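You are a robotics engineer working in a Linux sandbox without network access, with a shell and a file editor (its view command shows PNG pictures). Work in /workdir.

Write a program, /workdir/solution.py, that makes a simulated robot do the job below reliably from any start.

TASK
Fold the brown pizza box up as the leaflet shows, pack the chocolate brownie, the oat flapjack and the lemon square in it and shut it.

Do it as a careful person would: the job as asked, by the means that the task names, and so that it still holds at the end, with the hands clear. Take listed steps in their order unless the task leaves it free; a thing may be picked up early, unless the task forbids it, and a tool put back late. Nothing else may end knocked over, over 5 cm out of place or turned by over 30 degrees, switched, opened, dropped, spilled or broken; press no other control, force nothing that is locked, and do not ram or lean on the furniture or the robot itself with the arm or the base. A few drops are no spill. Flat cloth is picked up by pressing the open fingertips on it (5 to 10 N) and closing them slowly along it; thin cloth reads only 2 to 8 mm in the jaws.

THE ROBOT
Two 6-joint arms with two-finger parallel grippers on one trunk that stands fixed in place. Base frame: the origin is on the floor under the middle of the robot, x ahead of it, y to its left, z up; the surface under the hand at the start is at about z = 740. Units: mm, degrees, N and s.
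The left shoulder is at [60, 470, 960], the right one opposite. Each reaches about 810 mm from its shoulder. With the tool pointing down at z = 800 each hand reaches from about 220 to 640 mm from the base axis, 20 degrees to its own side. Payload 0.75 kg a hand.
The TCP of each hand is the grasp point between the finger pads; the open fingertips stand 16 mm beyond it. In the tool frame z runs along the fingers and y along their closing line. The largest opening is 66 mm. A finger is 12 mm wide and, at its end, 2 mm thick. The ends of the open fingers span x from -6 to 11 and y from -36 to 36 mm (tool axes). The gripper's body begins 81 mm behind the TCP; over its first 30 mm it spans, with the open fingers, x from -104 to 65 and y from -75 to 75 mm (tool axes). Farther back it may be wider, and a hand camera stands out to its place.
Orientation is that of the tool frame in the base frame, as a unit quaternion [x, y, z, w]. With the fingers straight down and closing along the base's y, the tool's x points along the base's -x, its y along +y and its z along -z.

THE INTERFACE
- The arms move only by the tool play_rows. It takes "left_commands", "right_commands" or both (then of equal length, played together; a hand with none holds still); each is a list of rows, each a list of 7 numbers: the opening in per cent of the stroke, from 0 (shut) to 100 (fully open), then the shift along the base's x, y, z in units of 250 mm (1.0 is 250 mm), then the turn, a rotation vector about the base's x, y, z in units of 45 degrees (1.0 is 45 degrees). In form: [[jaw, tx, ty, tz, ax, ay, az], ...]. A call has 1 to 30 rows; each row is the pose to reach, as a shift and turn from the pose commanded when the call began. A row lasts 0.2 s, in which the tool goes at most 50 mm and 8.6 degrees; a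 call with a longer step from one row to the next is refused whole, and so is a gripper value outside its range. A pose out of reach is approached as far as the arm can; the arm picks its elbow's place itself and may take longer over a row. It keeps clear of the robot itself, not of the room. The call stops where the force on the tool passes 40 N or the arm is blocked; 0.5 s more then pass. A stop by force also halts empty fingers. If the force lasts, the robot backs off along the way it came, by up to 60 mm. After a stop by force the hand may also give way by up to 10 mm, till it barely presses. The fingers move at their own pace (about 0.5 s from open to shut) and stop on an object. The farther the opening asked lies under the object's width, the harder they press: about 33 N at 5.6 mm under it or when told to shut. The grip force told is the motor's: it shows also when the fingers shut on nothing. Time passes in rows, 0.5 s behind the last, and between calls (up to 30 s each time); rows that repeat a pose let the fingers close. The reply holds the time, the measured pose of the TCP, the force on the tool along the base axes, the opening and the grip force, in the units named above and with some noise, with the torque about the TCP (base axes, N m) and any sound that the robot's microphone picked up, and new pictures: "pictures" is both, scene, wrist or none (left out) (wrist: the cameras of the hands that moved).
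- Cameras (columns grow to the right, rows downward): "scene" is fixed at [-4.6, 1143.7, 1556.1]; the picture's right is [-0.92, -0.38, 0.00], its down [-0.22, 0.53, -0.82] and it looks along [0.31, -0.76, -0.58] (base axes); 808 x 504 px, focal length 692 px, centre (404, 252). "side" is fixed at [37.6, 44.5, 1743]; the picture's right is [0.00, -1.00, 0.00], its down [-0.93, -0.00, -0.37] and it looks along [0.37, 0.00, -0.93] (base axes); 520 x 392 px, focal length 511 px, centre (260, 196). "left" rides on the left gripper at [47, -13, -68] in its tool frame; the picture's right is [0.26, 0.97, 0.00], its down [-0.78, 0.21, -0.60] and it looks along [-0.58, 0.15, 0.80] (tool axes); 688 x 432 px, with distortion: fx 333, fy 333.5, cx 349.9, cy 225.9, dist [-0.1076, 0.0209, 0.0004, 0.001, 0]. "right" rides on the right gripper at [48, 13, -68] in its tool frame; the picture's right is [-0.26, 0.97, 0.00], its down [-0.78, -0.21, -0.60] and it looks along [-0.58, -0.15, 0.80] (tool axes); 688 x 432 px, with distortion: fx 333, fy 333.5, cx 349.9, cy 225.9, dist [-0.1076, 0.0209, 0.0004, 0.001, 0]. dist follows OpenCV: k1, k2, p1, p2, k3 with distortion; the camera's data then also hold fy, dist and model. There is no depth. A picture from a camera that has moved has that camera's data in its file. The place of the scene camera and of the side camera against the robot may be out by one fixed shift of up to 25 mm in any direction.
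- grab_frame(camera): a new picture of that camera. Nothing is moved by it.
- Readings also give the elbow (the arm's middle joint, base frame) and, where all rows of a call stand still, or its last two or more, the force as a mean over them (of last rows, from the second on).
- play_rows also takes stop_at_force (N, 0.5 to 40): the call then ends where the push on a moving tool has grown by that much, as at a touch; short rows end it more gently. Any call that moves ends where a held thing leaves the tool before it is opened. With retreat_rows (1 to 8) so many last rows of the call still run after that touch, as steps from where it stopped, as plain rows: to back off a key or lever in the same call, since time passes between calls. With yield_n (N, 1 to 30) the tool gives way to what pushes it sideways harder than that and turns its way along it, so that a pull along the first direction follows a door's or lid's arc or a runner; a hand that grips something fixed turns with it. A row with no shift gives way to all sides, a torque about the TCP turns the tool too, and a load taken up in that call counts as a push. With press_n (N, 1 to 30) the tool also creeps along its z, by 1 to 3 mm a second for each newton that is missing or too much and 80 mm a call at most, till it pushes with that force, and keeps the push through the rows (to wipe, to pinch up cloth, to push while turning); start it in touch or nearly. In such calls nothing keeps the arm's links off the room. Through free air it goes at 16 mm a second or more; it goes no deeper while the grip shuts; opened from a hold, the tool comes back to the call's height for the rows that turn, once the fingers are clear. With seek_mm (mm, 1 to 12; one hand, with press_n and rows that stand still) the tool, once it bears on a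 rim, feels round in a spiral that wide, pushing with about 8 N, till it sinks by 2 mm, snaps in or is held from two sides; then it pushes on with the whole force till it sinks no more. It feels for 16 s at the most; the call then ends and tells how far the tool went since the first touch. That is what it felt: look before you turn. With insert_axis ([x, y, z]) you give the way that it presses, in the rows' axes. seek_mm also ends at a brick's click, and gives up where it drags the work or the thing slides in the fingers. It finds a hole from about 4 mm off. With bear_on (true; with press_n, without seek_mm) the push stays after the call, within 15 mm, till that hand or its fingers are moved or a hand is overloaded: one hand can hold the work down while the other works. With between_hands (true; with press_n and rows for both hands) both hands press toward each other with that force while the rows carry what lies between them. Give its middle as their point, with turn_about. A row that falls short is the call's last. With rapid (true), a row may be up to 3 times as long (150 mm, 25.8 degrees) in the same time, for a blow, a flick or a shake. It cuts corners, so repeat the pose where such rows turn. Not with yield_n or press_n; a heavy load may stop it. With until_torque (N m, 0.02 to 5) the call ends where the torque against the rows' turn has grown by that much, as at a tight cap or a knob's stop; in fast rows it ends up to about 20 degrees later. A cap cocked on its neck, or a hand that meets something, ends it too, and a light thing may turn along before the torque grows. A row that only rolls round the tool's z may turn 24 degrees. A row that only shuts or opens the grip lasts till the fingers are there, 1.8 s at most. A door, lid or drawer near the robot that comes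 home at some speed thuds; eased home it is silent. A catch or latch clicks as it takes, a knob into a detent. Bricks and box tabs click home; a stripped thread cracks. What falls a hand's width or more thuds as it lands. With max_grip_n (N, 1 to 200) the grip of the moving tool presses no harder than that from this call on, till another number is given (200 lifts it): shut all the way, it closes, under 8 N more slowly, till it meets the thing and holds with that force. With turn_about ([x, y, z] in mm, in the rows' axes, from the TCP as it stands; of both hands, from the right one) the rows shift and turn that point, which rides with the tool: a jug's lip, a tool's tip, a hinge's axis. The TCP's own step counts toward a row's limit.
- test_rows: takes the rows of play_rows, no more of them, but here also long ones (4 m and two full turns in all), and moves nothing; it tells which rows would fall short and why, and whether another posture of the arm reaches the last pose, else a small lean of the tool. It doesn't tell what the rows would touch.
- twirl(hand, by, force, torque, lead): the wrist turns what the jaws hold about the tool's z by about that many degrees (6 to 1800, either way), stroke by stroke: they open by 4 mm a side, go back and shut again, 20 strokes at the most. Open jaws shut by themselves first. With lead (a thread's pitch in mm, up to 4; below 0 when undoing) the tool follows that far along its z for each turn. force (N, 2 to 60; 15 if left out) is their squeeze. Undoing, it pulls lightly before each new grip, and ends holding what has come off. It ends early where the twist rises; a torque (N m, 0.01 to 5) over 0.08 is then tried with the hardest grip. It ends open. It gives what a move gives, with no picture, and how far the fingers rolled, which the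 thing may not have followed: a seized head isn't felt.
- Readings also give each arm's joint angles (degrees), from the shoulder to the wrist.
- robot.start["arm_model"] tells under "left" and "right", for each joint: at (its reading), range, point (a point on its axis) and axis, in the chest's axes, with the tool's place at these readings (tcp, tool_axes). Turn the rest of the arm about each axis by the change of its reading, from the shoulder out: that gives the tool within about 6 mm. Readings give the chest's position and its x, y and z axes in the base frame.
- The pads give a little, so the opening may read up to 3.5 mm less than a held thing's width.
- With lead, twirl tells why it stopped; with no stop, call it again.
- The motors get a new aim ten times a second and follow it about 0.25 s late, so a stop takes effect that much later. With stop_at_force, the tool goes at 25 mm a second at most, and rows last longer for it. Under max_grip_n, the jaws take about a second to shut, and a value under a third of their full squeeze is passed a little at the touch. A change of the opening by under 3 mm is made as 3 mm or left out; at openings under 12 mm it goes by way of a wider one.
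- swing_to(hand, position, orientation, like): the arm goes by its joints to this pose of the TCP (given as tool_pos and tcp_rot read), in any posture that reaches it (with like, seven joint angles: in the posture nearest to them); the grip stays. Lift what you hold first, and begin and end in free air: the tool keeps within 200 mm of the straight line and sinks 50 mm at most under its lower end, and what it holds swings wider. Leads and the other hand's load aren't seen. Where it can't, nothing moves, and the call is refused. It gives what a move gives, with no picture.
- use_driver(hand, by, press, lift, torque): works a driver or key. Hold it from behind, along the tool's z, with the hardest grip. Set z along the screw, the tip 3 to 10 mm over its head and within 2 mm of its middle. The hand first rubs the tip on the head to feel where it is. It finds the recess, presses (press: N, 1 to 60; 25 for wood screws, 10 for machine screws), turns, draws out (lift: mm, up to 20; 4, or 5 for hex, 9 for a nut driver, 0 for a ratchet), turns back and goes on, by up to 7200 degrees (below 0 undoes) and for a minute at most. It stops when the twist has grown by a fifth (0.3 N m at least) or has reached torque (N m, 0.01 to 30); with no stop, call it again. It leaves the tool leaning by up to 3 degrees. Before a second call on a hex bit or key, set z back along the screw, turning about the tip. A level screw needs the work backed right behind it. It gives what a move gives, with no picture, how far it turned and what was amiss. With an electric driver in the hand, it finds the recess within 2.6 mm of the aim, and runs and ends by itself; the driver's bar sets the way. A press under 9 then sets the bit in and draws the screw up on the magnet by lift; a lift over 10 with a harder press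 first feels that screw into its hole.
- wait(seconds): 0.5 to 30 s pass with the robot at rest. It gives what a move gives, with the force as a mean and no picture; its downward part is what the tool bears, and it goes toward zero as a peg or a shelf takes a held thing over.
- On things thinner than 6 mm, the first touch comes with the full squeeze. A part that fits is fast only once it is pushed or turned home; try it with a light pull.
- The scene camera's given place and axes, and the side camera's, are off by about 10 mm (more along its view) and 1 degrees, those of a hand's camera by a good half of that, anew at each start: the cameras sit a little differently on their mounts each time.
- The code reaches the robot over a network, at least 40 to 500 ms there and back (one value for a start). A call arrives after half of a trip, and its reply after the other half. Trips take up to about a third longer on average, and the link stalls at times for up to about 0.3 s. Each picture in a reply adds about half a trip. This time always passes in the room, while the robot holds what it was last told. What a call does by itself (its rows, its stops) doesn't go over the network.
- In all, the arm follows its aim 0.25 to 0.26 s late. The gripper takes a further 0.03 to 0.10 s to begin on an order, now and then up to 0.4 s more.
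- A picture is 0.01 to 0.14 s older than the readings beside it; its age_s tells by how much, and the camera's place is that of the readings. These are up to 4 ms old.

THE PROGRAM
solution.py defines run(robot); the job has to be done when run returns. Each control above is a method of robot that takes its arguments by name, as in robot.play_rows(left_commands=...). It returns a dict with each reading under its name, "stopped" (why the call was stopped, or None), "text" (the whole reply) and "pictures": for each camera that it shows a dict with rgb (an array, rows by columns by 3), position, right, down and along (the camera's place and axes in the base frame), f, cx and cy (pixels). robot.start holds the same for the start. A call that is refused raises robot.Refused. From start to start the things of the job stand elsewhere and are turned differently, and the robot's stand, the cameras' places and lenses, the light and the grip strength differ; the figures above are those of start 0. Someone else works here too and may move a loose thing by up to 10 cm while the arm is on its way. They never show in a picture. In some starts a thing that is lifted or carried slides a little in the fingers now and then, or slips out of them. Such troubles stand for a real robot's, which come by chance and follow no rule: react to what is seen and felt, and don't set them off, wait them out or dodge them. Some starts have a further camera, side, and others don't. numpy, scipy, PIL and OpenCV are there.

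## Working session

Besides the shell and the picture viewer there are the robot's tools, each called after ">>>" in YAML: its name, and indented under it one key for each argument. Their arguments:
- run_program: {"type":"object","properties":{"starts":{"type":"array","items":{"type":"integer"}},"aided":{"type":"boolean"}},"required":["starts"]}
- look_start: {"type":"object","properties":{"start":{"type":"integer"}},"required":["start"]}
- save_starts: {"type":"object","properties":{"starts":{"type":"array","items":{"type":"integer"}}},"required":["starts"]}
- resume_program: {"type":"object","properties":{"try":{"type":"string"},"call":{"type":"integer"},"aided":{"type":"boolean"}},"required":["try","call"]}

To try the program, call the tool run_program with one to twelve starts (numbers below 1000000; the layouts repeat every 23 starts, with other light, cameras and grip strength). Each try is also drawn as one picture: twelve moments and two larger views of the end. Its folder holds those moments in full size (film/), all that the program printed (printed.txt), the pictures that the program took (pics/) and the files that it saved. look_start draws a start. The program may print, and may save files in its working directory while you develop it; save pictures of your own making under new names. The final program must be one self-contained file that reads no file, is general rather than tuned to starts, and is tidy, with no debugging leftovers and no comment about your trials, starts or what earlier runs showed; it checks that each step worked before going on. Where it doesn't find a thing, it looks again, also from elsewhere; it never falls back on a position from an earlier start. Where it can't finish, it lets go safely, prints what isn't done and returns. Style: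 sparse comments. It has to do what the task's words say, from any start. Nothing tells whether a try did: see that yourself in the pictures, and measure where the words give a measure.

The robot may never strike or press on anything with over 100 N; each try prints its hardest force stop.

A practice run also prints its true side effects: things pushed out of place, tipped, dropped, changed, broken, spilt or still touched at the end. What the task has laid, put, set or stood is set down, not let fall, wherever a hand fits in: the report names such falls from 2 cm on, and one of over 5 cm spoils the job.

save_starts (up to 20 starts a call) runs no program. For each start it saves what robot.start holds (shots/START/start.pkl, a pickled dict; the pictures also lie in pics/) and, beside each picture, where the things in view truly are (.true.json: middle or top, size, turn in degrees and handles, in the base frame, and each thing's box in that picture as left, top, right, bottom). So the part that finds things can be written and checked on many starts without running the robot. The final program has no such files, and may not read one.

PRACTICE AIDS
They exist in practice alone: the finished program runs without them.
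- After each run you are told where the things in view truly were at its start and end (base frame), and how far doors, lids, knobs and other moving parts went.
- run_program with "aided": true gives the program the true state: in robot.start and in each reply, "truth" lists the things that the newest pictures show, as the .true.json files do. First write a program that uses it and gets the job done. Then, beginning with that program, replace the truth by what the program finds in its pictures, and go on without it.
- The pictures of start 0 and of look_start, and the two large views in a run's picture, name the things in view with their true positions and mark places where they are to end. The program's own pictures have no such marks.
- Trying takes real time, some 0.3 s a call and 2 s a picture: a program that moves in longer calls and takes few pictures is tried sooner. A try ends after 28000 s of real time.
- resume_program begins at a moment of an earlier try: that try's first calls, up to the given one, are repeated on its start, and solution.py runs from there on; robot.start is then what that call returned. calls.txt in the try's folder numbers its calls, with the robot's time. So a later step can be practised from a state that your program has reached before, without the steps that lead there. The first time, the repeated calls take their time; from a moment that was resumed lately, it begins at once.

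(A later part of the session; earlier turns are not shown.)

```bash
cd /workdir && sed -n 900,1370p solution.py
```

```text
def ear_way(arm, box, name):
    """The room that the joints have in folding an ear, and the way round that gives it."""
    def room(side):
        poses = [ear_pose(box, name, angle, side) for angle in (-15, 50, 100, 156)]
        return min(arm.ease(poses), arm.ease([(p + 60 * Z, R) for p, R in poses[:3]]))

    return max((room(side), side) for side in (1, -1))


def fold_ear(arm, box, name, dwell):
    """Twists an ear in with the jaws; a push would bend the side wall instead."""
    start, side = box.angle[name], ear_way(arm, box, name)[1]
    p, R = ear_pose(box, name, start, side, box.angle[PANELS[name].parent])
    arm.go(p + 60 * Z, R, jaw=36)
    arm.move((p, R), speed=15)
    arm.move((*ear_pose(box, name, start, side), ORIGIN, 0), speed=4, max_grip_n=200, rest=2)
    arm.move(*[ear_pose(box, name, angle, side) for angle in np.linspace(start, 156, 24)[1:]], rest=1)
    arm.rig.wait(dwell)
    p, R = ear_pose(box, name, 90, side, 86)
    arm.move(*[ear_pose(box, name, angle, side) for angle in np.linspace(150, 96, 9)], (p, R), (p, R, ORIGIN, 26), (p, R), (p + 60 * Z, R), speed=15)


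def pinch_way(arm, box, x):
    p = box(x, -85, 17)
    R = either(arm, box.R @ frame(-Z, Y), p, p + 75 * Z)
    return arm.ease([(p + h * Z - R @ TIP, R) for h in (-14, 75)]), p, R


def pinch_wall(arm, box, x, grip):
    """Squeezes the doubled front wall and strokes it downward, which draws the tabs into their slots."""
    _, p, R = pinch_way(arm, box, x)
    arm.go(p + 75 * Z, R, point=TIP, jaw=34)
    arm.move((p, None), point=TIP, speed=12)
    arm.grip(0, rows=5, max_grip_n=grip)
    arm.move((p - 4 * Z, None, -16 * Z), point=TIP, speed=2, rest=1)
    arm.move((p - 14 * Z, None, -18 * Z), point=TIP, speed=2, rest=2)
    arm.move((p - 10 * Z, None, -4 * Z), (p - 10 * Z, None, ORIGIN, 34), (p + 75 * Z, None), point=TIP, speed=15)


def front_pose(box, u, z, lean, jaw=0, push=0, press=0, side=0):
    """The hand at the front wall, with its lower fingertip u inside the wall's crease."""
    R = box.R @ turn(X, lean) @ turn(Y, -side) @ frame(-Z, Y)
    return box(0, u - 89, z) - R @ tip(jaw, -1), R, box.R @ vec(0, push, -press), jaw


def wedge_lean(z):
    """With the fingertips low, the hand stands steeper so that its body clears the cakes."""
    return np.interp(z, (4, 28), (39, 48))


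def under_front(box, angle, force=0.0, reach=40):
    """The fingertips under the inner wall, reach mm from the wall top's crease, with the front wall at this angle."""
    shape = box.bent({'front': angle})
    _, y, z = box.local(shape.on('inner', vec(0, -137 - reach, 0)))
    _, push, lift = force * box.R.T @ shape.frames()['inner'][0] @ Z
    return front_pose(box, y + 89, max(z, 4), wedge_lean(z), 0, push, -lift)


def raising(box):
    """Poses that wedge the fingertips under the inner wall's lifted edge and push the front wall upright."""
    _, y, z = box.local(box.bent({'front': 0}).on('inner', vec(0, -190.8, 0)))
    way = [front_pose(box, y + 89 + u, h, wedge_lean(h), 0, push) for u, h, push in ((-30, 60, 0), (-12, 4, 0), (0.55 * z, 4, 1))]
    return way + [under_front(box, angle, 3, max(40, 46 - angle / 5)) for angle in range(4, 101, 8)]


def top_pose(box, side, front, lean, back=0.0):
    """The fingertips on both faces of the wall top, at its crease with the front wall."""
    R = box.R @ turn(X, lean) @ frame(-Z, side * Y)
    return box.bent({'front': front}).on('front', vec(0, -136.5, CARD / 2)) - R @ (TIP + back * Z), R


def top_way(arm, box):
    return max((arm.ease([top_pose(box, side, 55, lean, back) for lean, back in ((14, 80), (14, 0), (-15, 0), (-43, 0))]), side) for side in (1, -1))


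def fold_top(arm, box, dwell):
    """Creases the wall top; the jaws cover the crease next to it, which would give way first."""
    start, side = box.angle['front'], top_way(arm, box)[1]
    arm.go(*top_pose(box, side, start, 14, 80), jaw=36)
    arm.move(top_pose(box, side, start, 14), speed=15)
    arm.move((*top_pose(box, side, start, 14), ORIGIN, 0), speed=4, max_grip_n=200, rest=3)
    arm.move(*[(*top_pose(box, side, start + (38 - start) * t, 14 - 57 * t), -7 * min(1, 2 * t) * Z) for t in np.linspace(0, 1, 14)], rest=1)
    arm.rig.wait(dwell)
    arm.move(*[top_pose(box, side, 46, lean) for lean in np.linspace(-38, -6, 6)])
    arm.move((*top_pose(box, side, 46, -6), ORIGIN, 36), rest=2)
    arm.move(top_pose(box, side, 46, -6, 80), speed=15)


# The lower finger bears the front wall while the upper one takes the inner wall over: share of the sideways lean, u, z, lean, jaw, push, press.
ROLL = [(0, -66, 28, 45, 44, 0, 0), (0, -36, 24, 45, 44, 1, 0), (0, -23, 33, 45, 44, 3, -1), (0, -14, 37, 45, 44, 3, -1), (0, -10, 38, 45, 44, 2, 0),
        (0, -10, 38, 30, 43, 1, 3), (0.4, -10, 38, 16, 40, 0, 6), (0.8, -9, 36, 5, 37, 0, 8), (1, -5, 28, 0, 31, 0, 6), (1, -2.5, 21, -1, 20, 0, 4),
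        (1, -2, 19, -1, 14, 0, 2), (1, -5, 10, -1, 23, 0, 0), (1, 3.5, 9, -1, 0, 0, 0), (1, 3.5, 5, -1, 0, 0, 14), (1, -12, 8, -1, 32, 0, 0)]
ROLL_LEANS = 0, 10, 20, 30


def rolling(box, side):
    return [front_pose(box, *row, side=side * share) for share, *row in ROLL]


def wing_pose(box, angle, along, side, rise=0.0):
    """The hand on the left wing, with the back wall and the lid in line at this angle."""
    R, t = box.bent({'back': angle, 'lid': 0}).frames()['lid']
    Q = R @ turn(Y, 7) @ turn(X, -47) @ frame(-Z, side * X)
    return R @ vec(-78.5, along, 14) + t + rise * Z - Q @ TIP, Q


def wing_way(arm, box):
    return max((min(arm.ease([wing_pose(box, angle, along, side) for angle in (0, 25, 50, 76)]), 10), along, side) for along in (245, 205) for side in (1, -1))


def lift_lid(arm, box):
    """Creases the back wall by the lid's wing; a push from below would bend the lid's own crease."""
    way, start = wing_way(arm, box)[1:], box.angle['back']
    arm.go(*wing_pose(box, start, *way, 70), jaw=28)
    arm.move(wing_pose(box, start, *way), speed=15)
    arm.grip(0, rows=4, max_grip_n=15)
    arm.move(*[wing_pose(box, angle, *way) for angle in np.linspace(start, 76, 16)], rest=1)
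    arm.rig.wait(20)
    arm.move(*[wing_pose(box, angle, *way) for angle in np.linspace(76, 30, 10)])
    arm.grip(28, rows=3)
    p, R = arm.aim()
    arm.move((p - 60 * R[:, 2], R), speed=15)


def lid_pose(box, angle, side, gap=0.0):
    """Where shut fingers stand to bear the lid from behind at this angle from the table."""
    lean = np.interp(angle, (100, 180), (42, 15))
    R = box.R @ turn(X, -lean) @ frame(-Z, side * X)
    shape, up, away = box.bent({'back': min(angle, 90), 'lid': max(angle - 90, 0)}), -R[:, 2], box.R @ vec(0, cos(lean), -sin(lean))
    if angle < 90 - lean:
        p = shape.on('lid', vec(0, 306.5, 0)) - 25 * up + (6 + gap) * away
    else:
        p = shape.on('lid', vec(0, np.interp(angle, (48, 80, 100, 150), (281.5, 215, 215, 298)), -gap - 6 * abs(sin(angle + lean))))
    return p - R @ TIP, R


def lid_way(arm, box):
    return max((arm.ease([lid_pose(box, angle, side) for angle in (40, 60, 90, 120, 152)]), side) for side in (1, -1))


def push_lid(arm, box, end):
    """Gets behind the lid and takes it up to this angle from the table; returns the way round that the hand is."""
    side, start = lid_way(arm, box)[1], box.angle['back'] + min(box.angle['lid'], 5)
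    p, R = lid_pose(box, start, side, 25)
    arm.go(p - 50 * R[:, 2] + 90 * Z, R, jaw=0)
    arm.move((p - 50 * R[:, 2], R), (p, R), speed=20, max_grip_n=200)
    arm.move(*[lid_pose(box, angle, side) for angle in np.arange(start, start + 12, 1.5)], speed=6)
    arm.move(*[lid_pose(box, angle, side) for angle in np.linspace(start + 12, end, int(end - start) // 4)], rest=1)
    return side


def flap_spot(box, lid, flap, gap=0.0):
    return box.bent({'back': 90, 'lid': lid, 'flap': flap}).on('flap', vec(0, 334, -gap))


def tucking(box, lean=44):
    return box.R @ turn(X, lean) @ frame(-Z, Y)


def backstop(box):
    return box(0, 93.5, 1), box.R @ turn(X, -17) @ frame(-Z, Y)


CAKES = {'chocolate brownie': (46, 46, 20), 'oat flapjack': (70, 34, 19), 'lemon square': (56, 40, 19)}
# Weights of tint, redness and light that bring each cake out, and the likeness asked for; glare on the icing calls for a second set.
HUES = {'chocolate brownie': [(0, 1, -0.25, 0.68)], 'oat flapjack': [(1, -1, 0, 0.8)], 'lemon square': [(1, -1, 0, 0.8), (1, -2.3, 0, 0.69)]}
BOARD = 8.0
# The jaws overshoot their limit as they meet a cake, so the grip is built up in two steps.
TOUCH, HOLD = 2.5, 4.0


class Cake:
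    def __init__(self, name, p, yaw):
        self.name, self.p, self.yaw, self.size = name, p, yaw, vec(*CAKES[name])

    def corners(self):
        return self.p + np.array(list(product((-0.5, 0.5), (-0.5, 0.5), (0, 1)))) * self.size @ turn(Z, self.yaw).T

    def rim(self, eye, *gaps):
        """Points so many mm outside of the outline that the cake has from the eye, level with its top."""
        P, top = self.corners(), self.p[2] + self.size[2]
        P = eye + (P - eye) * (eye[2] - top) / (eye[2] - P[:, 2:])
        a = P[cv2.convexHull(np.float32(P[:, :2]), returnPoints=False)[:, 0]]
        rim = np.array([(p + t * (q - p), unit(np.cross(q - p, Z))) for p, q in zip(a, np.roll(a, -1, 0))
                        if np.linalg.norm(q - p) > 25 for t in np.linspace(0.1, 0.9, 12)])
        return np.array([rim[:, 0] + gap * rim[:, 1] for gap in gaps])

    def contrast(self, view, gap):
        hue, opened = view.sample(self.rim(view.p, -gap, -gap / 2, gap / 2, gap), view.hue, view.open)
        return (hue[:2] - hue[2:]).mean(0) * (opened.min(0) > 0.99)

    def refined(self, view):
        def moved(x):
            return Cake(self.name, self.p + (*x[:2], 0), self.yaw + 2 * x[2])

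        x = np.zeros(3)
        for gap in (5, 2):
            x = minimize(lambda x: -np.tanh(3 * moved(x).contrast(view, gap)).mean(), x, method='Nelder-Mead',
                         options={'initial_simplex': np.r_[[x], x + gap / 2 * np.eye(3)], 'xatol': 0.1}).x
        return moved(x)

    def likeness(self, view):
        """The share of the outline along which the picture shows this cake's colour ending."""
        contrast = self.contrast(view, 3)
        redness, tint = map(np.median, view.sample(self.rim(view.p, -9), view.redness, view.tint))
        return np.mean(contrast > max(0.05, 0.3 * np.median(contrast))) * (tint > BROWN) * ((redness > 0.44 * tint) == ('brownie' in self.name))

    def settled(self, view, box):
        """The cake put on what it is seen to lie on: the box's floor, the board or the table."""
        tint, clear = view.sample(Grid(self.p, 200, 8).points, view.tint, view.clear)
        around, seen = view.sample(self.rim(view.p, 6, 9), view.tint, view.open)
        board = np.percentile(around[seen > 0.99], 70) > np.percentile(tint[clear > 0.99], 15) + 0.1
        z = TABLE + (CARD if abs(box.local(self.p)[:2]).max() < 85 else BOARD * board)
        ray = self.p + self.size[2] / 2 * Z - view.p
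        return Cake(self.name, self.p + ray * (z - self.p[2]) / ray[2], self.yaw).refined(view)

    def inside(self, box, spare=0):
        """Whether the cake lies on the box's floor, clear of where the lid's wings and flap come down."""
        x, y, _ = box.local(self.corners()).T
        return abs(x).max() < 71 - spare and -73 + spare < y.min() and y.max() < 85 - spare


def candidates(view, name, centre, half, box):
    top = TABLE + BOARD + CAKES[name][2]
    grid, patch = Grid(centre, half + 60, 3, top), Grid(centre, 60, 3, top)
    hue, seen = view.sample(grid.points, view.hue, view.open)
    seen *= (box.cast(view.p, grid.points.reshape(-1, 3)).min(0) > 1).reshape(seen.shape)
    scores = []
    for yaw in range(0, 180, 15):
        body = patch.cover([Cake(name, vec(*centre[:2], TABLE + BOARD), yaw).corners()], view.p)
        (n, a, aa), (m, b, bb) = ([cv2.filter2D(seen * hue ** k, -1, np.float32(part / part.sum()), borderType=cv2.BORDER_CONSTANT) for k in range(3)]
                                  for part in (body, cv2.dilate(body, np.ones((7, 7))) - body))
        a, aa, b, bb = a / (n + 1e-3), aa / (n + 1e-3), b / (m + 1e-3), bb / (m + 1e-3)
        scores.append((a - b) / np.sqrt(abs(aa - a * a) + abs(bb - b * b) + 0.004) * (n > 0.9) * (m > 0.6))
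    scores = np.array(scores)
    for _ in range(3):
        k, j, i = np.unravel_index(scores.argmax(), scores.shape)
        if scores[k, j, i] > 0.8:
            yield Cake(name, vec(*grid.points[j, i, :2], TABLE + BOARD), 15.0 * k).refined(view).settled(view, box)
        scores[:, max(j - 12, 0):j + 12, max(i - 12, 0):i + 12] = 0


def spot(view, name, centre, half, box):
    """The cake, if the view shows it within half mm of the centre; else None."""
    for a, b, c, enough in HUES[name]:
        view.hue = a * view.tint + b * view.redness + c * view.light
        best = max(candidates(view, name, centre, half, box), key=lambda cake: cake.likeness(view), default=None)
        if best and best.likeness(view) > enough:
            return best


PAD = vec(3.5, 0, 8)
HOVER = vec(14, 0, -105)
Grasp = namedtuple('Grasp', 'cost arm width heading lean aside')


def grasp_pose(grasp, p, swing=0.0):
    """The tool at a cake whose underside is at p."""
    R = turn(Z, grasp.heading + swing) @ frame(-Z, Y) @ turn(Y, grasp.lean) @ turn(X, grasp.aside)
    rise = 4 + 6 * abs(sin(grasp.lean)) + 8 * cos(grasp.lean) + grasp.width / 2 * abs(sin(grasp.aside))
    return p + rise * Z - R @ PAD, R


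def holds(grasp):
    return abs(grasp.arm.width() - grasp.width + 3) < 7


def fits(box, cakes, p, R, jaw):
    """Whether the gripper stands clear of the box and the cakes."""
    body = [(x, y, -81) for x in range(-104, 66, 13) for y in range(-75, 76, 15)] + [(x, y, -55) for x in (30, 48, 65) for y in (-35, 0, 35)]
    fingers = [(x * (8.5 + 0.2 * h) + 2.5, y * (jaw / 2 + 2 + 0.33 * h), 16 - h) for x in (-1, 0, 1) for y in (-1, 1) for h in range(0, 90, 8)]
    points = p + np.array(body + fingers) @ R.T
    x, y, z = box.local(points).T
    walls = (abs(x) < 90) & (abs(y + 1.5) < 94) & ((abs(x) > 79.5) | (abs(y - 2) > 79.5))
    lid = (abs(x) < 90) & (y > 89) & (z < ((y - 89) * sin(box.angle['back']) + 44) / cos(min(box.angle['back'], 80)))
    touching = [(abs((points - cake.p) @ turn(Z, cake.yaw)) < cake.size * (0.5, 0.5, 1) + 2).all(1).any() for cake in cakes]
    return not (lid.any() or (walls & (z < 55)).any() or any(touching))


def grasps(arms, box, cake, others):
    """The ways in which a hand can take the cake, the most upright first."""
    found = []
    for arm, quarter, lean, aside in product(arms, range(4), range(-35, 36, 5), (0, -10, 10)):
        width = cake.size[1 - quarter % 2]
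        grasp = Grasp(abs(lean) + 3 * abs(aside) + 40 * (width > 50), arm, width, cake.yaw + 90 * quarter, lean, aside)
        p, R = grasp_pose(grasp, cake.p)
        if (width < 60 and arm.spans(p, R) and fits(box, others, p, R, min(66, width + 20))
                and arm.ease([(p + R @ HOVER, R), (p, R), (p + 61 * Z, R)]) > 3):
            found.append(grasp)
    return sorted(found, key=lambda grasp: grasp.cost)


def carriage(box, grasp, start, goal, swing):
    """Poses that take a cake from above its place to above the goal, low except over the box's wall; a cake may slide down in the jaws."""
    way = [(start + t * (goal - start), t * swing) for t in np.linspace(0, 1, 13)]
    return [grasp_pose(grasp, vec(*p[:2], TABLE + np.interp(abs(box.local(p)[:2]).max(), (140, 175), (69, 45))), a) for p, a in way]


def delivery(box, others, cake, options, goal):
    """The best grasp, and the turn on the way, with which the cake can be set down at the goal."""
    for grasp in options:
        a, b = (p - grasp.arm.points[1] for p in (cake.p, goal))
        natural = np.degrees(np.arctan2(b[1], b[0]) - np.arctan2(a[1], a[0]))
        for swing in natural + np.array(sorted(range(-135, 136, 15), key=abs)):
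            p, R = grasp_pose(grasp, goal, swing)
            if (p[0] > 290 and grasp.arm.spans(p + 66 * Z, R, 4) and Cake(cake.name, goal, cake.yaw + swing).inside(box, 4)
                    and fits(box, others, p, R, grasp.width + 12) and grasp.arm.ease(carriage(box, grasp, cake.p, goal, swing)[::3] + [(p, R)]) > 3):
                return grasp, swing


def packing(arms, box, cakes, names, pull=ORIGIN):
    """Finds places in the box for the named cakes, each with room for any turn; returns the first one's, with its grasp and turn."""
    lying = [cake for cake in cakes.values() if cake.name not in names]
    radius = {name: np.hypot(*CAKES[name][:2]) / 2 for name in names}
    options = {name: grasps(arms, box, cakes[name], [cake for cake in cakes.values() if cake.name != name]) for name in names}

    @cache
    def gap(p):
        return min([99] + [np.linalg.norm(np.maximum(abs((box(*p, 0) - c.p) @ turn(Z, c.yaw)) - c.size / 2, 0)[:2]) for c in lying])

    @cache
    def plan(name, p):
        return delivery(box, lying, cakes[name], options[name], box(*p, CARD))

    ranked = []
    for places in product(*[list(product(np.linspace(r - 72, 72 - r, 5), np.linspace(r - 68, 77 - r, 5))) for r in radius.values()]):
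        chosen = list(zip(names, places))
        room = min([8] + [gap(p) - radius[name] for name, p in chosen]
                   + [np.hypot(p[0] - q[0], p[1] - q[1]) - radius[a] - radius[b] for (a, p), (b, q) in combinations(chosen, 2)])
        if room > 0 and all(plan(*choice) for choice in chosen):
            ranked.append((sum(plan(*choice)[0].cost for choice in chosen) - 3 * room - pull @ box(*places[0], 0), places[0]))
    if ranked:
        p = min(ranked)[1]
        return box(*p, CARD), *plan(names[0], p)


class Job(Rig):
    def __init__(self, robot):
        super().__init__(robot)
        self.box = self.table = None
        self.unsure, self.cakes, self.gains, self.cramped = {}, {}, {}, False

    def fixed_views(self):
        pictures = {name: self.robot.grab_frame(camera=name)['pictures'][name] for name in self.robot.start['pictures'] if name not in ('left', 'right')}
        if not self.box:
            self.gains = {name: balance([View(picture, *camera_pose(picture))]) for name, picture in pictures.items()}
        return [View(picture, *camera_pose(picture), self.gains[name]) for name, picture in pictures.items()]

    def survey(self):
        """Finds the blank, and learns from its outline where the arms truly are."""
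        for arm in self.arms:
            arm.sync()
        for arm in self.arms:
            arm.park()
        for _ in range(3):
            fixed = self.fixed_views()
            box, shots = search(Box(430, 190, 0), fixed, 260, 90), {}
            for arm in self.arms:
                shots[arm] = []
                for i, (toward, aside, roll) in enumerate(GLANCES):
                    target = box(0, (-110, 40, 230)[i % 3] if arm is self.left else -90, 0)
                    if arm is self.right:
                        toward, roll = toward + 10, 0.6 * roll
                    if arm.gaze(target, arm.facing(target, toward, aside, roll), (250, 300)[i % 2]):
                        shots[arm].append(arm.snap())
                arm.park()
            if self.settle(box, shots):
                self.table = Table(self.box, (arm.view(shot) for arm in shots for shot in shots[arm]))
                return
        raise Trouble('the blank is not seen well enough')

    def settle(self, box, shots):
        for arm in shots:
            arm.error, arm.gains = np.zeros(15), np.ones(3)
            arm.gains = balance(arm.view(shot) for shot in shots[arm])
        for rough in (True, False, True, False):
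            sights = {arm: [(shot[0], *seen) for shot in shots[arm] for seen in [sight(box, arm.view(shot), rough)] if seen] for arm in shots}
            if not any(sights.values()):
                break
            box, agreed = calibrate(box, sights)
            if not rough and agreed > 0.8 and all(len(sights[arm]) >= max(6, 0.7 * len(shots[arm])) for arm in shots):
                self.box = box
                return True
        return False

    def update(self, views, guess=None, lenient=False):
        """Brings the box up to date if these views show it; True once they also show the creases that were last worked on."""
        box = recognise(guess or self.box, views, self.unsure, lenient)
        if box:
            shown, found = tally(box, views)
            clear = [name for name in self.unsure for some in [carried(name)]
                     if found[some].sum() > max(7, 0.6 * shown[some].sum()) or name == 'flap' and box.closure > 170]
            self.box = box.bent({name: self.box.angle[name] for name in self.unsure if name not in clear})
            if len(clear) == len(self.unsure):
                self.unsure = {}
                return True
        return None if box is None else False

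    def peek(self, arm):
        """Looks at the box from where the hand is, and from farther off if that doesn't do."""
        view = arm.view()
        if not self.update([view]):
            p, R = arm.aim()
            self.look(arm, view)
            arm.go(p, R)

    def look(self, arm, *views, least=2):
        """Looks at the box from one side after another till it is made out."""
        placed = False
        top = np.concatenate(self.box.bent({name: np.mean(span) for name, span in self.unsure.items()}).corners())[:, 2].max()
        for i, (toward, aside, roll) in enumerate(LOOKS):
            spots = [self.box.on(name, PANELS[name].hinge) for name in self.unsure] * 2 + [self.box(0, 30, 0)]
            target = vec(*np.mean(spots, 0)[:2], TABLE)
            if arm.gaze(target, arm.facing(target, toward, aside, roll), max(290, top - TABLE + 125)):
                views = *views[-2:], arm.view()
            if len(views) >= least:
                seen = self.update(views, lenient=i > 4)
                if seen is None:
                    seen = self.update(views, search(self.box, views, 120, 30), i > 4)
                if seen:
                    return
                placed |= seen is not None
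            if i % 3 == 2 and not placed:
                self.box, views = search(self.box, self.fixed_views(), 160, 45), ()
        if not placed:
            raise Trouble('the box is not found')
        self.unsure = {}

    def persist(self, step, *args):
        """Does a step; after a mishap the hands draw back, look again and take it up from what is then seen."""
        for remaining in range(4, -1, -1):
            try:
                return step(*args)
            except (Trouble, self.robot.Refused) as trouble:
                if not remaining:
                    raise
                print(f'{trouble}; trying again')
                self.cramped = isinstance(trouble, OutOfReach)
                self.retire()
                if self.box:
                    self.look(self.left)

    def retire(self):
        for arm in self.arms:
            with suppress(Trouble, self.robot.Refused):
                withdraw(arm)

    def station(self, wish, suits, yaws):
        """The place nearest to the wish that is clear of other things and suits the next step with some room to spare."""
        points, wish = self.box.footprint(), vec(*wish)
        places = [vec(x, y, yaw) for x in range(350, 560, 10) for y in range(-20, 400, 10) for yaw in yaws]
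        places.sort(key=lambda place: np.linalg.norm((place - wish) * (1, 1, 4)))
        for (gap, spare), place in product(((15, 6), (8, 4), (0, 2)), places):
            box = self.box.moved(*place)
            if self.table.room(box, points) > gap and suits(box, spare):
                return box
        raise Trouble('there is no room for the box')

    def route(self, goal):
        """Places through which the box gets to the goal clear of other things."""
        points = self.box.footprint()
        a, b = (vec(box.x, box.y, box.yaw) for box in (self.box, goal))

        def cost(via):
            way = np.r_[np.linspace(a, via, 9)[1:], np.linspace(via, b, 9)[1:]]
            return sum(max(0, 8 - self.table.room(goal.moved(*p), points)) for p in way) + 0.02 * np.abs(via - (a + b) / 2).sum()

        via = min((a + (b - a) * (0.5, 0.5, t) + (x, y, 0) for t in (0.5, 0, 1) for x in range(-60, 61, 20) for y in range(-60, 61, 20)), key=cost)
        return [goal.moved(*via), goal]
```

```bash
cd /workdir && sed -n 1370,1810p solution.py
```

```text
    def drag(self, goal):
        """Draws the flat blank along with the fingertips; it can't be turned that way."""
        arm, box = self.left, self.box
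        spot = max((vec(x, y, CARD) for y in (60, 140) for x in (0, 45)), key=lambda p: min(box(*p)[0] - self.table.edge, 70) - 0.1 * p[0] - 0.01 * p[1])
        hold(arm, box(*spot), either(arm, box.R @ frame(-Z, Y), box(*spot), goal(*spot)), 12, jaw=66)
        for place in self.route(goal):
            arm.move((place(*spot), None), point=TIP, speed=8, push=4.5 * unit(place(*spot) - arm.aim(TIP)[0]) - 12 * Z)
        unhold(arm)
        self.box = goal
        self.look(arm)

    def slide(self, goal):
        """Moves the box by one of its side walls."""
        arm, box = self.left, self.box
        side = -1 if box.angle['left side'] > 45 else 1
        way = [box] + self.route(goal)
        spot, outside = vec(84 * side, 0, 14), vec(93 * side, 0, 14)
        Q = max((turn(axis, lean) @ frame(-Z, s * X) for axis, lean in ((X, 0), (X, -10), (X, -20)) for s in (1, -1)),
                key=lambda Q: min(8, arm.ease([(b(*spot) - b.R @ Q @ TIP, b.R @ Q) for b in way])) - Q[2, 2])
        arm.go(box(*outside) + 76 * Z, box.R @ Q, point=TIP, jaw=44)
        arm.move((box(*outside), None), point=TIP, speed=15)
        arm.move((box(*spot), None, ORIGIN, 0), point=TIP, speed=3, max_grip_n=20, rest=2)
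        arm.move(*[(b(*spot), b.R @ Q) for b in way[1:]], point=TIP, speed=15, rate=3, rest=1)
        arm.move((goal(*outside), None, ORIGIN, 40), point=TIP, speed=3)
        arm.move((goal(*outside) + 100 * Z, None), point=TIP, speed=20)
        self.box = goal
        self.look(arm)

    def place(self, wish, suits, near=30):
        """Has the box stand where the next step can be done."""
        goal = self.station(wish, suits, (0, -10, 10, -20, 20))
        near, self.cramped = 16 if self.cramped else near, False
        for attempt in range(5):
            box = self.box
            off = max(np.hypot(box.x - goal.x, box.y - goal.y), 4 * abs(box.yaw - goal.yaw))
            if off < 3 * attempt or off < near and suits(box, 0):
                return
            self.slide(box.moved(goal.x, goal.y, goal.yaw))
        raise Trouble('the box cannot be moved')

    def foldable(self, box, name, spare, drift=0):
        """Whether the left hand can work on this panel, also after its strokes have shifted the box by drift."""
        shifted = box.moved(*box(*(-drift * PANELS[name].out))[:2], box.yaw)
        for box in (box, shifted)[:2 if drift else 1]:
            if box.x < max(self.table.edge + 70, 372) + spare:
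                return False
            crease = Crease(self.left, box, name)
            outer = crease.spot(-crease.length - 12)
            if (crease.room < 3 + spare / 2 or outer[0] < self.table.edge + 8 + spare
                    or crease.spot(-20)[0] < 278 + spare or self.table.room(box, box.local(outer)[None]) < 12 + spare):
                return False
        return True

    def fold(self, name, enough, tilt, jaw=None, wish=None):
        """Raises a panel and creases it till it stays at enough degrees."""
        crease, outcome, tries, late, sweeps, relief = None, None, 0, 0, 0, 0
        for _ in range(20):
            angle = self.box.angle[name]
            if angle >= enough - 1.5 * max(sweeps - 2, 0):
                return
            movable = max(self.box.angle['left side'], self.box.angle['right side']) > 45
            if movable and not self.foldable(self.box, name, -3):
                self.place(wish, lambda box, spare: self.foldable(box, name, spare, 25))
                crease = None
            if not crease or not crease.suits(self.box):
                crease = Crease(self.left, self.box, name)
                crease.hover()
                self.peek(self.left)
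            crease.box = self.box
            try:
                if angle > 50 and jaw:
                    self.unsure = {name: (50, 110)}
                    self.box = self.box.bent({ear: -7 for ear in EARS if PANELS[ear].parent == name})
                    crease.sweep(max(jaw - 2 * sweeps, 14), 30, relief)
                    sweeps += 1
                else:
                    if angle < 12 and outcome != 'raised':
                        angle = 0
                    grip, rate = CATCHES[tries % len(CATCHES)] if angle < 4 else (10.5 if angle < 16 else 18, 3.5)
                    most = 40 if jaw or angle < 10 else 30 if angle < 22 else min(18 + 5 * late, 40)
                    tries, late = tries + (angle < 4), late + (angle >= 22)
                    self.unsure = {name: (0, 84)}
                    outcome = crease.stroke(angle, grip, rate, most, relief)
                    if outcome == 'upright':
                        crease.bend(tilt)
                relief = 0
            except Stopped:
                relief = min(relief + 4, 8)
                withdraw(self.left)
                crease.hover()
            self.peek(self.left)
        raise Trouble(f'the {name} does not come up')

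    def first_side(self):
        """The side wall to begin with; the flat blank is dragged till there is one within reach."""
        for _ in range(4):
            for name in SIDES:
                if self.foldable(self.box, name, 0, 20):
                    return name
            wish = self.box.x - 40, self.box.y + 70, 0
            self.drag(self.station(wish, lambda box, spare: self.foldable(box, SIDES[0], 2 * spare, 20), [self.box.yaw]))
        raise Trouble('the blank cannot be moved')

    def sides(self):
        first = max(SIDES, key=self.box.angle.get)
        if self.box.angle[first] < 15:
            first = self.first_side()
        for name in sorted(SIDES, key=lambda name: name != first):
            wish = 400 if name == SIDES[0] else 430, 235, 0
            if name != first:
                self.place(wish, lambda box, spare: self.foldable(box, name, spare, 25), near=60)
            self.fold(name, 82, 44, 20, wish)

    def front_anchor(self, box, x):
        return box(x, -165, CARD), box.R @ turn(X, 35) @ frame(-Z, Y)

    def ears(self):
        def suits(box, spare):
            anchors = [(p - R @ TIP + h * Z, R) for x in (-50, 50) for p, R in [self.front_anchor(box, x)] for h in (0, 70)]
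            return (self.at_front(box, spare) and self.right.ease(anchors) > 0
                    and all(ear_way(self.left, box, name)[0] > spare / 2 for name in EARS))

        self.unsure = {name: (-45, 9) for name in EARS if self.box.angle[name] < 20}
        self.look(self.left)
        for attempt in range(4):
            todo = [name for name in EARS if self.box.angle[name] < (78 if 'front' in name else 84)]
            if not todo:
                return
            self.place((400, 225, -5), suits, near=40)
            for x in (50, -50):
                names = [name for name in todo if (name == 'right front ear') == (x < 0)]
                if names:
                    hold(self.right, *self.front_anchor(self.box, x))
                    for name in names:
                        self.unsure[name] = -30, 111
                        fold_ear(self.left, self.box, name, 5 + 8 * attempt)
                        self.box = self.box.bent({name: 88})
                    unhold(self.right, 60)
            withdraw(self.right)
            self.look(self.left)
        raise Trouble('the ears do not stay in')

    def base_anchor(self, box, y=25):
        return box(0, y, CARD), box.R @ turn(X, -27) @ frame(-Z, Y)

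    def anchorable(self, box, spare, front):
        """Whether the left hand can hold the base down here, with the table clear that far in front."""
        p, R = self.base_anchor(box)
        return (box.x > max(self.table.edge + 65, 372) + spare and self.table.room(box, np.array([(0, -front, 0)])) > spare
                and self.left.ease([(p - R @ TIP, R)]) > 0)

    def at_front(self, box, spare):
        """Whether the hands can raise the front wall here."""
        way = raising(box)
        return self.anchorable(box, spare, 205) and self.right.ease(way[:-1:2] + way[-1:]) > 2 + spare / 2

    def front_wall(self):
        for _ in range(4):
            if self.box.angle['front'] > 43:
                return
            if self.box.angle['front'] < 8:
                self.fold('inner', 17, 10, wish=(400, 225, 0))
            self.place((400, 205, 0), self.at_front, near=60)
            box, arm, way = self.box, self.right, raising(self.box)
            hold(self.left, *self.base_anchor(box, -10), 20)
            self.unsure = {'front': (0, 90)}
            arm.go(*way[0][:2], jaw=0)
            arm.move(way[1], speed=12, max_grip_n=200)
            for k in range(2, len(way), 3):
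                arm.move(*way[k:k + 3], speed=5, rest=1)
            self.wait(20)
            arm.move(*[under_front(box, angle) for angle in (85, 70, 55, 40)], front_pose(box, -120, 70, 48), speed=10)
            arm.park()
            unhold(self.left)
            self.look(self.left)
        raise Trouble('the front wall does not come up')

    def wall_top(self):
        for _ in range(3):
            if self.box.angle['top'] > 35:
                return
            self.place((400, 205, 0), lambda box, spare: top_way(self.left, box)[0] > spare / 2, near=150)
            self.unsure = {'front': (20, 80), 'top': (0, 90), 'inner': (0, 60)}
            fold_top(self.left, self.box, 25)
            self.box = self.box.bent({'front': 46, 'top': 50, 'inner': 10})
            self.look(self.left)
        raise Trouble('the wall top does not fold')

    def double_wall(self):
        for _ in range(4):
            if self.box.angle['front'] < 76:
                self.roll()
            if self.box.angle['front'] >= 76 and self.latch():
                return
        raise Trouble('the front wall does not lock')

    def roll(self):
        def suits(box, spare):
            return self.anchorable(box, spare, 125) and any(self.right.ease(rolling(box, side)[::2]) > spare / 2 for side in ROLL_LEANS)

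        self.place((400, 130, 10), suits, near=60)
        box, arm = self.box, self.right
        way = max((rolling(box, side) for side in ROLL_LEANS), key=lambda way: min(arm.ease(way[::2]), 0))
        hold(self.left, *self.base_anchor(box), 20)
        self.unsure = {'front': (30, 93), 'top': (36, 99), 'inner': (0, 120)}
        arm.go(*front_pose(box, -100, 80, 45, 44)[:2], jaw=44)
        arm.move(way[0], speed=15, max_grip_n=200)
        for pose in way[1:-4]:
            arm.move(pose, speed=4, rate=3, rest=1)
            if arm.force()[2] > 20 and arm.at(TIP)[2] > TABLE + 32:
                break
        else:
            for _ in range(4):
                for pose in way[-4:-1]:
                    arm.move(pose, speed=4, rate=3, rest=3)
                if arm.width() < 11:
                    break
            arm.move(way[-1], speed=4, rate=3, rest=1)
        arm.move((arm.pose()[0] + 70 * Z, None), speed=15)
        arm.park()
        unhold(self.left)
        self.box = box.bent({'front': 90, 'top': 75, 'inner': 100})
        self.look(self.left)

    def latch(self):
        self.place((400, 150, 0), lambda box, spare: min(pinch_way(self.left, box, x)[0] for x in (46, -46)) > spare / 2, near=150)
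        for x, grip in ((0, 14), (0, 200), (46, 20), (-46, 20)):
            pinch_wall(self.left, self.box, x, grip)
            p = self.box(x, -84, 53)
            hold(self.left, p, either(self.left, self.box.R @ frame(-Z, X), p, p + 70 * Z), 24)
            self.wait(3)
            unhold(self.left, 70)
            if self.clicks >= 2:
                break
        self.box, self.unsure = self.box.bent({'front': 90, 'top': 90, 'inner': 90}), {'front': (30, 93)}
        self.look(self.left)
        return self.clicks >= 2 and self.box.angle['front'] > 84

    def lid_edges(self):
        for name in WINGS:
            self.fold(name, 88, 44, 16, (self.box.x, 150, 0))
        self.fold('flap', 40, 6, wish=(self.box.x, 150, 0))

    def top_anchor(self, box):
        return box(0, -83, 54), box.R @ turn(X, 38) @ frame(-Z, X)

    def at_lid(self, box, spare):
        """Whether the hands can raise and shut the lid here."""
        (p, R), (q, S) = self.top_anchor(box), backstop(box)
        tuck = [(flap_spot(box, 62, 104) - tucking(box) @ tip(32, -1), tucking(box)), (box(0, -56, 51) - tucking(box, 18) @ tip(54, 1), tucking(box, 18))]
        return (box.x > max(self.table.edge + 90, 350) + spare and min(self.right.ease([(p - R @ TIP, R)]), self.right.ease(tuck)) > spare / 2
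                and min(lid_way(self.left, box)[0], wing_way(self.left, box)[0]) > spare / 2 and self.left.ease([(q - S @ TIP, S)]) > 0)

    def back_wall(self):
        for _ in range(4):
            if self.box.angle['back'] > 34:
                return
            self.place((400, 110, 0), self.at_lid, near=80)
            box, arm = self.box, self.left
            hold(self.right, *self.top_anchor(box))
            self.unsure = {'back': (0, 75), 'lid': (-6, 30)}
            if box.angle['back'] < 16:
                lift_lid(arm, box)
                self.box = box.bent({'back': 25})
            else:
                side = push_lid(arm, box, 100)
                self.wait(25)
                p, R = lid_pose(box, 40, side, 25)
                arm.move(*[lid_pose(box, angle, side) for angle in np.linspace(95, 42, 10)], (p, R), (p - 50 * R[:, 2], R), (p - 50 * R[:, 2] + 100 * Z, R))
                self.box = box.bent({'back': 41})
            unhold(self.right)
            self.right.park()
            self.look(arm)
        raise Trouble('the back wall does not come up')

    def find(self, *names):
        """Looks for cakes where they last were, then all over the table; a find has to show from a second side too."""
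        missing = list(names)
        known = [self.cakes[name].p for name in names if name in self.cakes]
        places = known * 2 + [*HAUNTS, self.box(0, 0, 0)] * 2
        for attempt, place in enumerate(places):
            arm = self.left if place[1] > min(self.box.y - 90, 0) else self.right
            arm.other().park()
            if not arm.gaze(place, arm.facing(place, 10, 0, (0, 40, -40)[attempt % 3]), 270):
                continue
            view = arm.view()
            for cake in filter(None, [spot(view, name, place, 170, self.box) for name in missing]):
                for aside, roll in ((15, 30), (-15, -30), (0, 70)):
                    seen = arm.gaze(cake.p, arm.facing(cake.p, 5, aside, roll), 230) and spot(arm.view(), cake.name, cake.p, 12, self.box)
                    if seen and np.linalg.norm(seen.p[:2] - cake.p[:2]) < 10:
                        self.cakes[cake.name] = seen
                        missing.remove(cake.name)
                        places.insert(attempt + 1, seen.p)
                        break
            if not missing:
                return
        raise Trouble(f'the {missing[0]} is not found')

    def carry(self, cake, goal, grasp, swing):
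        """Takes a cake to the goal, unless it turns out to lie elsewhere than planned for."""
        arm, jaw = grasp.arm, min(66, grasp.width + 20)
        arm.other().park()
        p, R = grasp_pose(grasp, cake.p)
        arm.go(p + R @ HOVER, R, jaw=66)
        arm.move((p + R @ HOVER, R), rest=1)
        seen = spot(arm.view(), cake.name, cake.p, 12, self.box)
        twist = seen and (seen.yaw - cake.yaw + 45) % 90 - 45
        if not seen or np.linalg.norm(seen.p[:2] - cake.p[:2]) > 8 or abs(twist) > 8:
            return
        grasp, swing = grasp._replace(heading=grasp.heading + twist), swing - twist
        p, R = grasp_pose(grasp, seen.p)
        arm.move((p - 30 * R[:, 2], R), speed=20, jaw=jaw, rest=1)
        arm.move((p, R), speed=6, rest=1)
        arm.grip(0, rows=14, max_grip_n=TOUCH)
        arm.grip(0, rows=4, max_grip_n=HOLD)
        way, arm.laden = carriage(self.box, grasp, seen.p, goal, swing), True
        try:
            for poses, speed in ((way[:1], 12), (way[1:], 22), ([grasp_pose(grasp, goal + 12 * Z, swing)], 14), ([grasp_pose(grasp, goal, swing)], 4)):
                if not holds(grasp):
                    raise Trouble(f'the {cake.name} is not in the hand')
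                arm.move(*poses, speed=speed, rate=5, rest=1)
        except Trouble:
            if holds(grasp):
                arm.sync()
                arm.move(*way[np.argmin([np.linalg.norm(pose[0] - arm.aim()[0]) for pose in way])::-1], (p, R), speed=8, rate=4, rest=1)
            raise
        finally:
            arm.laden = False
        self.cakes[cake.name] = Cake(cake.name, goal, seen.yaw + swing)
        arm.grip(grasp.width + 12, rows=4)
        p, R = arm.aim()
        arm.move((p + 30 * Z, R), speed=10)
        arm.move((p + 55 * Z - 50 * R[:, 2], R), speed=20)

    def pack(self):
        """Where the right hand can't reach far enough into the box, a cake is set down near by and then moved on."""
        self.find(*CAKES)
        names, far = list(CAKES), 3 * unit(self.box(0, 0, 0) - self.right.points[1])
        for i, name in enumerate(names):
            for attempt in range(7):
                self.place((350, 0, 0), lambda box, spare: box.x > max(self.table.edge + 80, 354) + spare, near=50 if i or attempt else 25)
                self.find(name)
                cake, later = self.cakes[name], [n for n in names[i + 1:] if not self.cakes[n].inside(self.box)]
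                if cake.inside(self.box) and (not later or packing(self.arms, self.box, self.cakes, later)):
                    break
                plan = packing(self.arms, self.box, self.cakes, [name] + later) or packing(self.arms, self.box, self.cakes, [name], far)
                if cake.inside(self.box) and (not plan or np.linalg.norm(plan[0] - cake.p) < 15):
                    break
                if not plan:
                    raise Trouble(f'the {name} is out of reach')
                self.carry(cake, *plan)
                self.right.park()
                self.look(self.left)
            else:
                raise Trouble(f'the {name} does not get into the box')

    def shut(self):
        for _ in range(4):
            if self.box.closure > 174:
                return
            if self.box.closure > 162:
                self.press_lid()
            else:
                self.tuck_lid()
        raise Trouble('the lid does not stay shut')

    def press_lid(self):
        arm, p = self.left, self.box(0, -60, 52)
        self.unsure = dict(AJAR)
        arm.go(p + 90 * Z, either(arm, self.box.R @ frame(-Z, X), p, p + 90 * Z), point=TIP, jaw=0)
        arm.move((p + 45 * Z, None), point=TIP, speed=15)
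        sink(arm, p, TIP)
        self.wait(30)
        unhold(arm)
        self.box = self.box.bent({'back': 88, 'lid': 90})
        self.look(arm, least=3)

    def tuck_lid(self):
        self.place((400, 110, 0), self.at_lid, near=150)
        box, left, right = self.box, self.left, self.right
        hold(right, *self.top_anchor(box))
        self.unsure = dict(AJAR)
        push_lid(left, box, 148)
        p, R = right.pose()
        right.move((p, R), (p - 15 * R[:, 2], R), speed=5)
        right.move((box(0, -135, 95), R), point=TIP)
        low, flap = tip(40, -1), box.angle['flap']
        right.go(flap_spot(box, 58, flap, 45) - 30 * box.R @ Y, tucking(box), point=low, jaw=40)
        right.move((flap_spot(box, 58, flap, 12), None), point=low, speed=15)
        right.move((flap_spot(box, 58, flap), None), (flap_spot(box, 62, flap + 4), None, -2 * Z), point=low, speed=5, rest=1)
        p, R = backstop(box)
        left.move((left.aim(TIP)[0] + 50 * Z, None), point=TIP, speed=15)
        left.go(box(0, 125, 150), either(left, R, p, p + 150 * Z), point=TIP)
        left.move((box(0, 110, 12), None), point=TIP, speed=20)
        left.move((p + 4 * Z, None), (p, None), (p, None, -20 * Z), point=TIP, speed=5, rest=1)
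        force, back = 0.0, box.R @ Y
        for lid, angle in [(62, a) for a in np.linspace(flap + 14, 103, 5)] + [(62, 103)] * 2 + [(lid, 103) for lid in (66, 70, 74, 76, 78)]:
            goal, jaw = flap_spot(box, lid, angle), np.interp(angle, (84, 103), (40, 32))
            right.move((goal, None), point=tip(jaw, -1), push=(force + 4 * (angle - flap) / (103 - flap)) * back - 2 * Z, jaw=jaw, speed=5, rest=1)
            lag = (goal - right.at(tip(jaw, -1))) @ back
            if lag > 8:
                raise Trouble('the flap does not give')
            force = np.clip(force + 0.25 * lag, -2, 9)
        p = right.at(tip(32, 1))
        for lean, jaw in ((30, 32), (22, 40), (18, 54)):
            right.move((p - tucking(box, lean) @ tip(jaw, 1), tucking(box, lean), -2 * Z, jaw), speed=4, rate=3, rest=1)
        p = box(0, -56, 54)
        sink(right, p, tip(54, 1))
        self.wait(25)
        right.move((p, None), (p + 15 * Z, None), point=tip(54, 1), speed=5)
        right.move((p + 110 * Z, None), point=tip(54, 1))
        left.move((left.at(TIP), None), (box(0, 110, 10), None), (box(0, 125, 130), None), point=TIP, speed=12)
        right.park()
        self.box = box.bent({'back': 88, 'lid': 90, 'flap': 90})
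        self.look(left, least=3)


AJAR = {'back': (20, 90), 'lid': (0, 96), 'flap': (30, 96)}
CATCHES = [(14, 4), (18, 4), (10.5, 4), (22, 4), (14, 6), (25, 5)]
HAUNTS = [vec(x, y, TABLE) for x, y in ((480, -170), (420, -280), (420, -60), (580, -100), (580, -270), (520, 60), (400, -420))]
LOOKS = [(5, 0, 20), (15, 0, 70), (5, 0, -40), (20, 20, 20), (15, -20, -70), (-10, 0, 0), (25, 0, -10), (0, 20, 85), (0, -20, 40)]
GLANCES = [(0, 0, 0), (25, 0, 0), (-15, 0, 20), (0, 30, 10), (25, 25, 60), (0, 0, 85), (-15, 20, 80), (25, -10, 85),
           (0, -30, 50), (0, -30, -10), (25, -25, -60), (0, 0, -85), (-15, -20, -80), (25, 10, -85), (0, 30, -50)]


def run(robot):
    job = Job(robot)
    steps = {'finding the blank': job.survey, 'the side walls': job.sides, 'the ears': job.ears, 'the front wall': job.front_wall,
             'the wall top': job.wall_top, 'the inner wall and its tabs': job.double_wall, "the lid's wings and flap": job.lid_edges,
             'the back wall': job.back_wall, 'packing the cakes': job.pack, 'shutting the lid': job.shut}
    for i, step in enumerate(steps.values()):
        try:
            job.persist(step)
        except (Trouble, robot.Refused) as trouble:
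            print(f'Stopped: {trouble}. Not done: {", ".join(list(steps)[i:])}.')
            job.retire()
            return
    print('The box is folded, packed and shut.')
```

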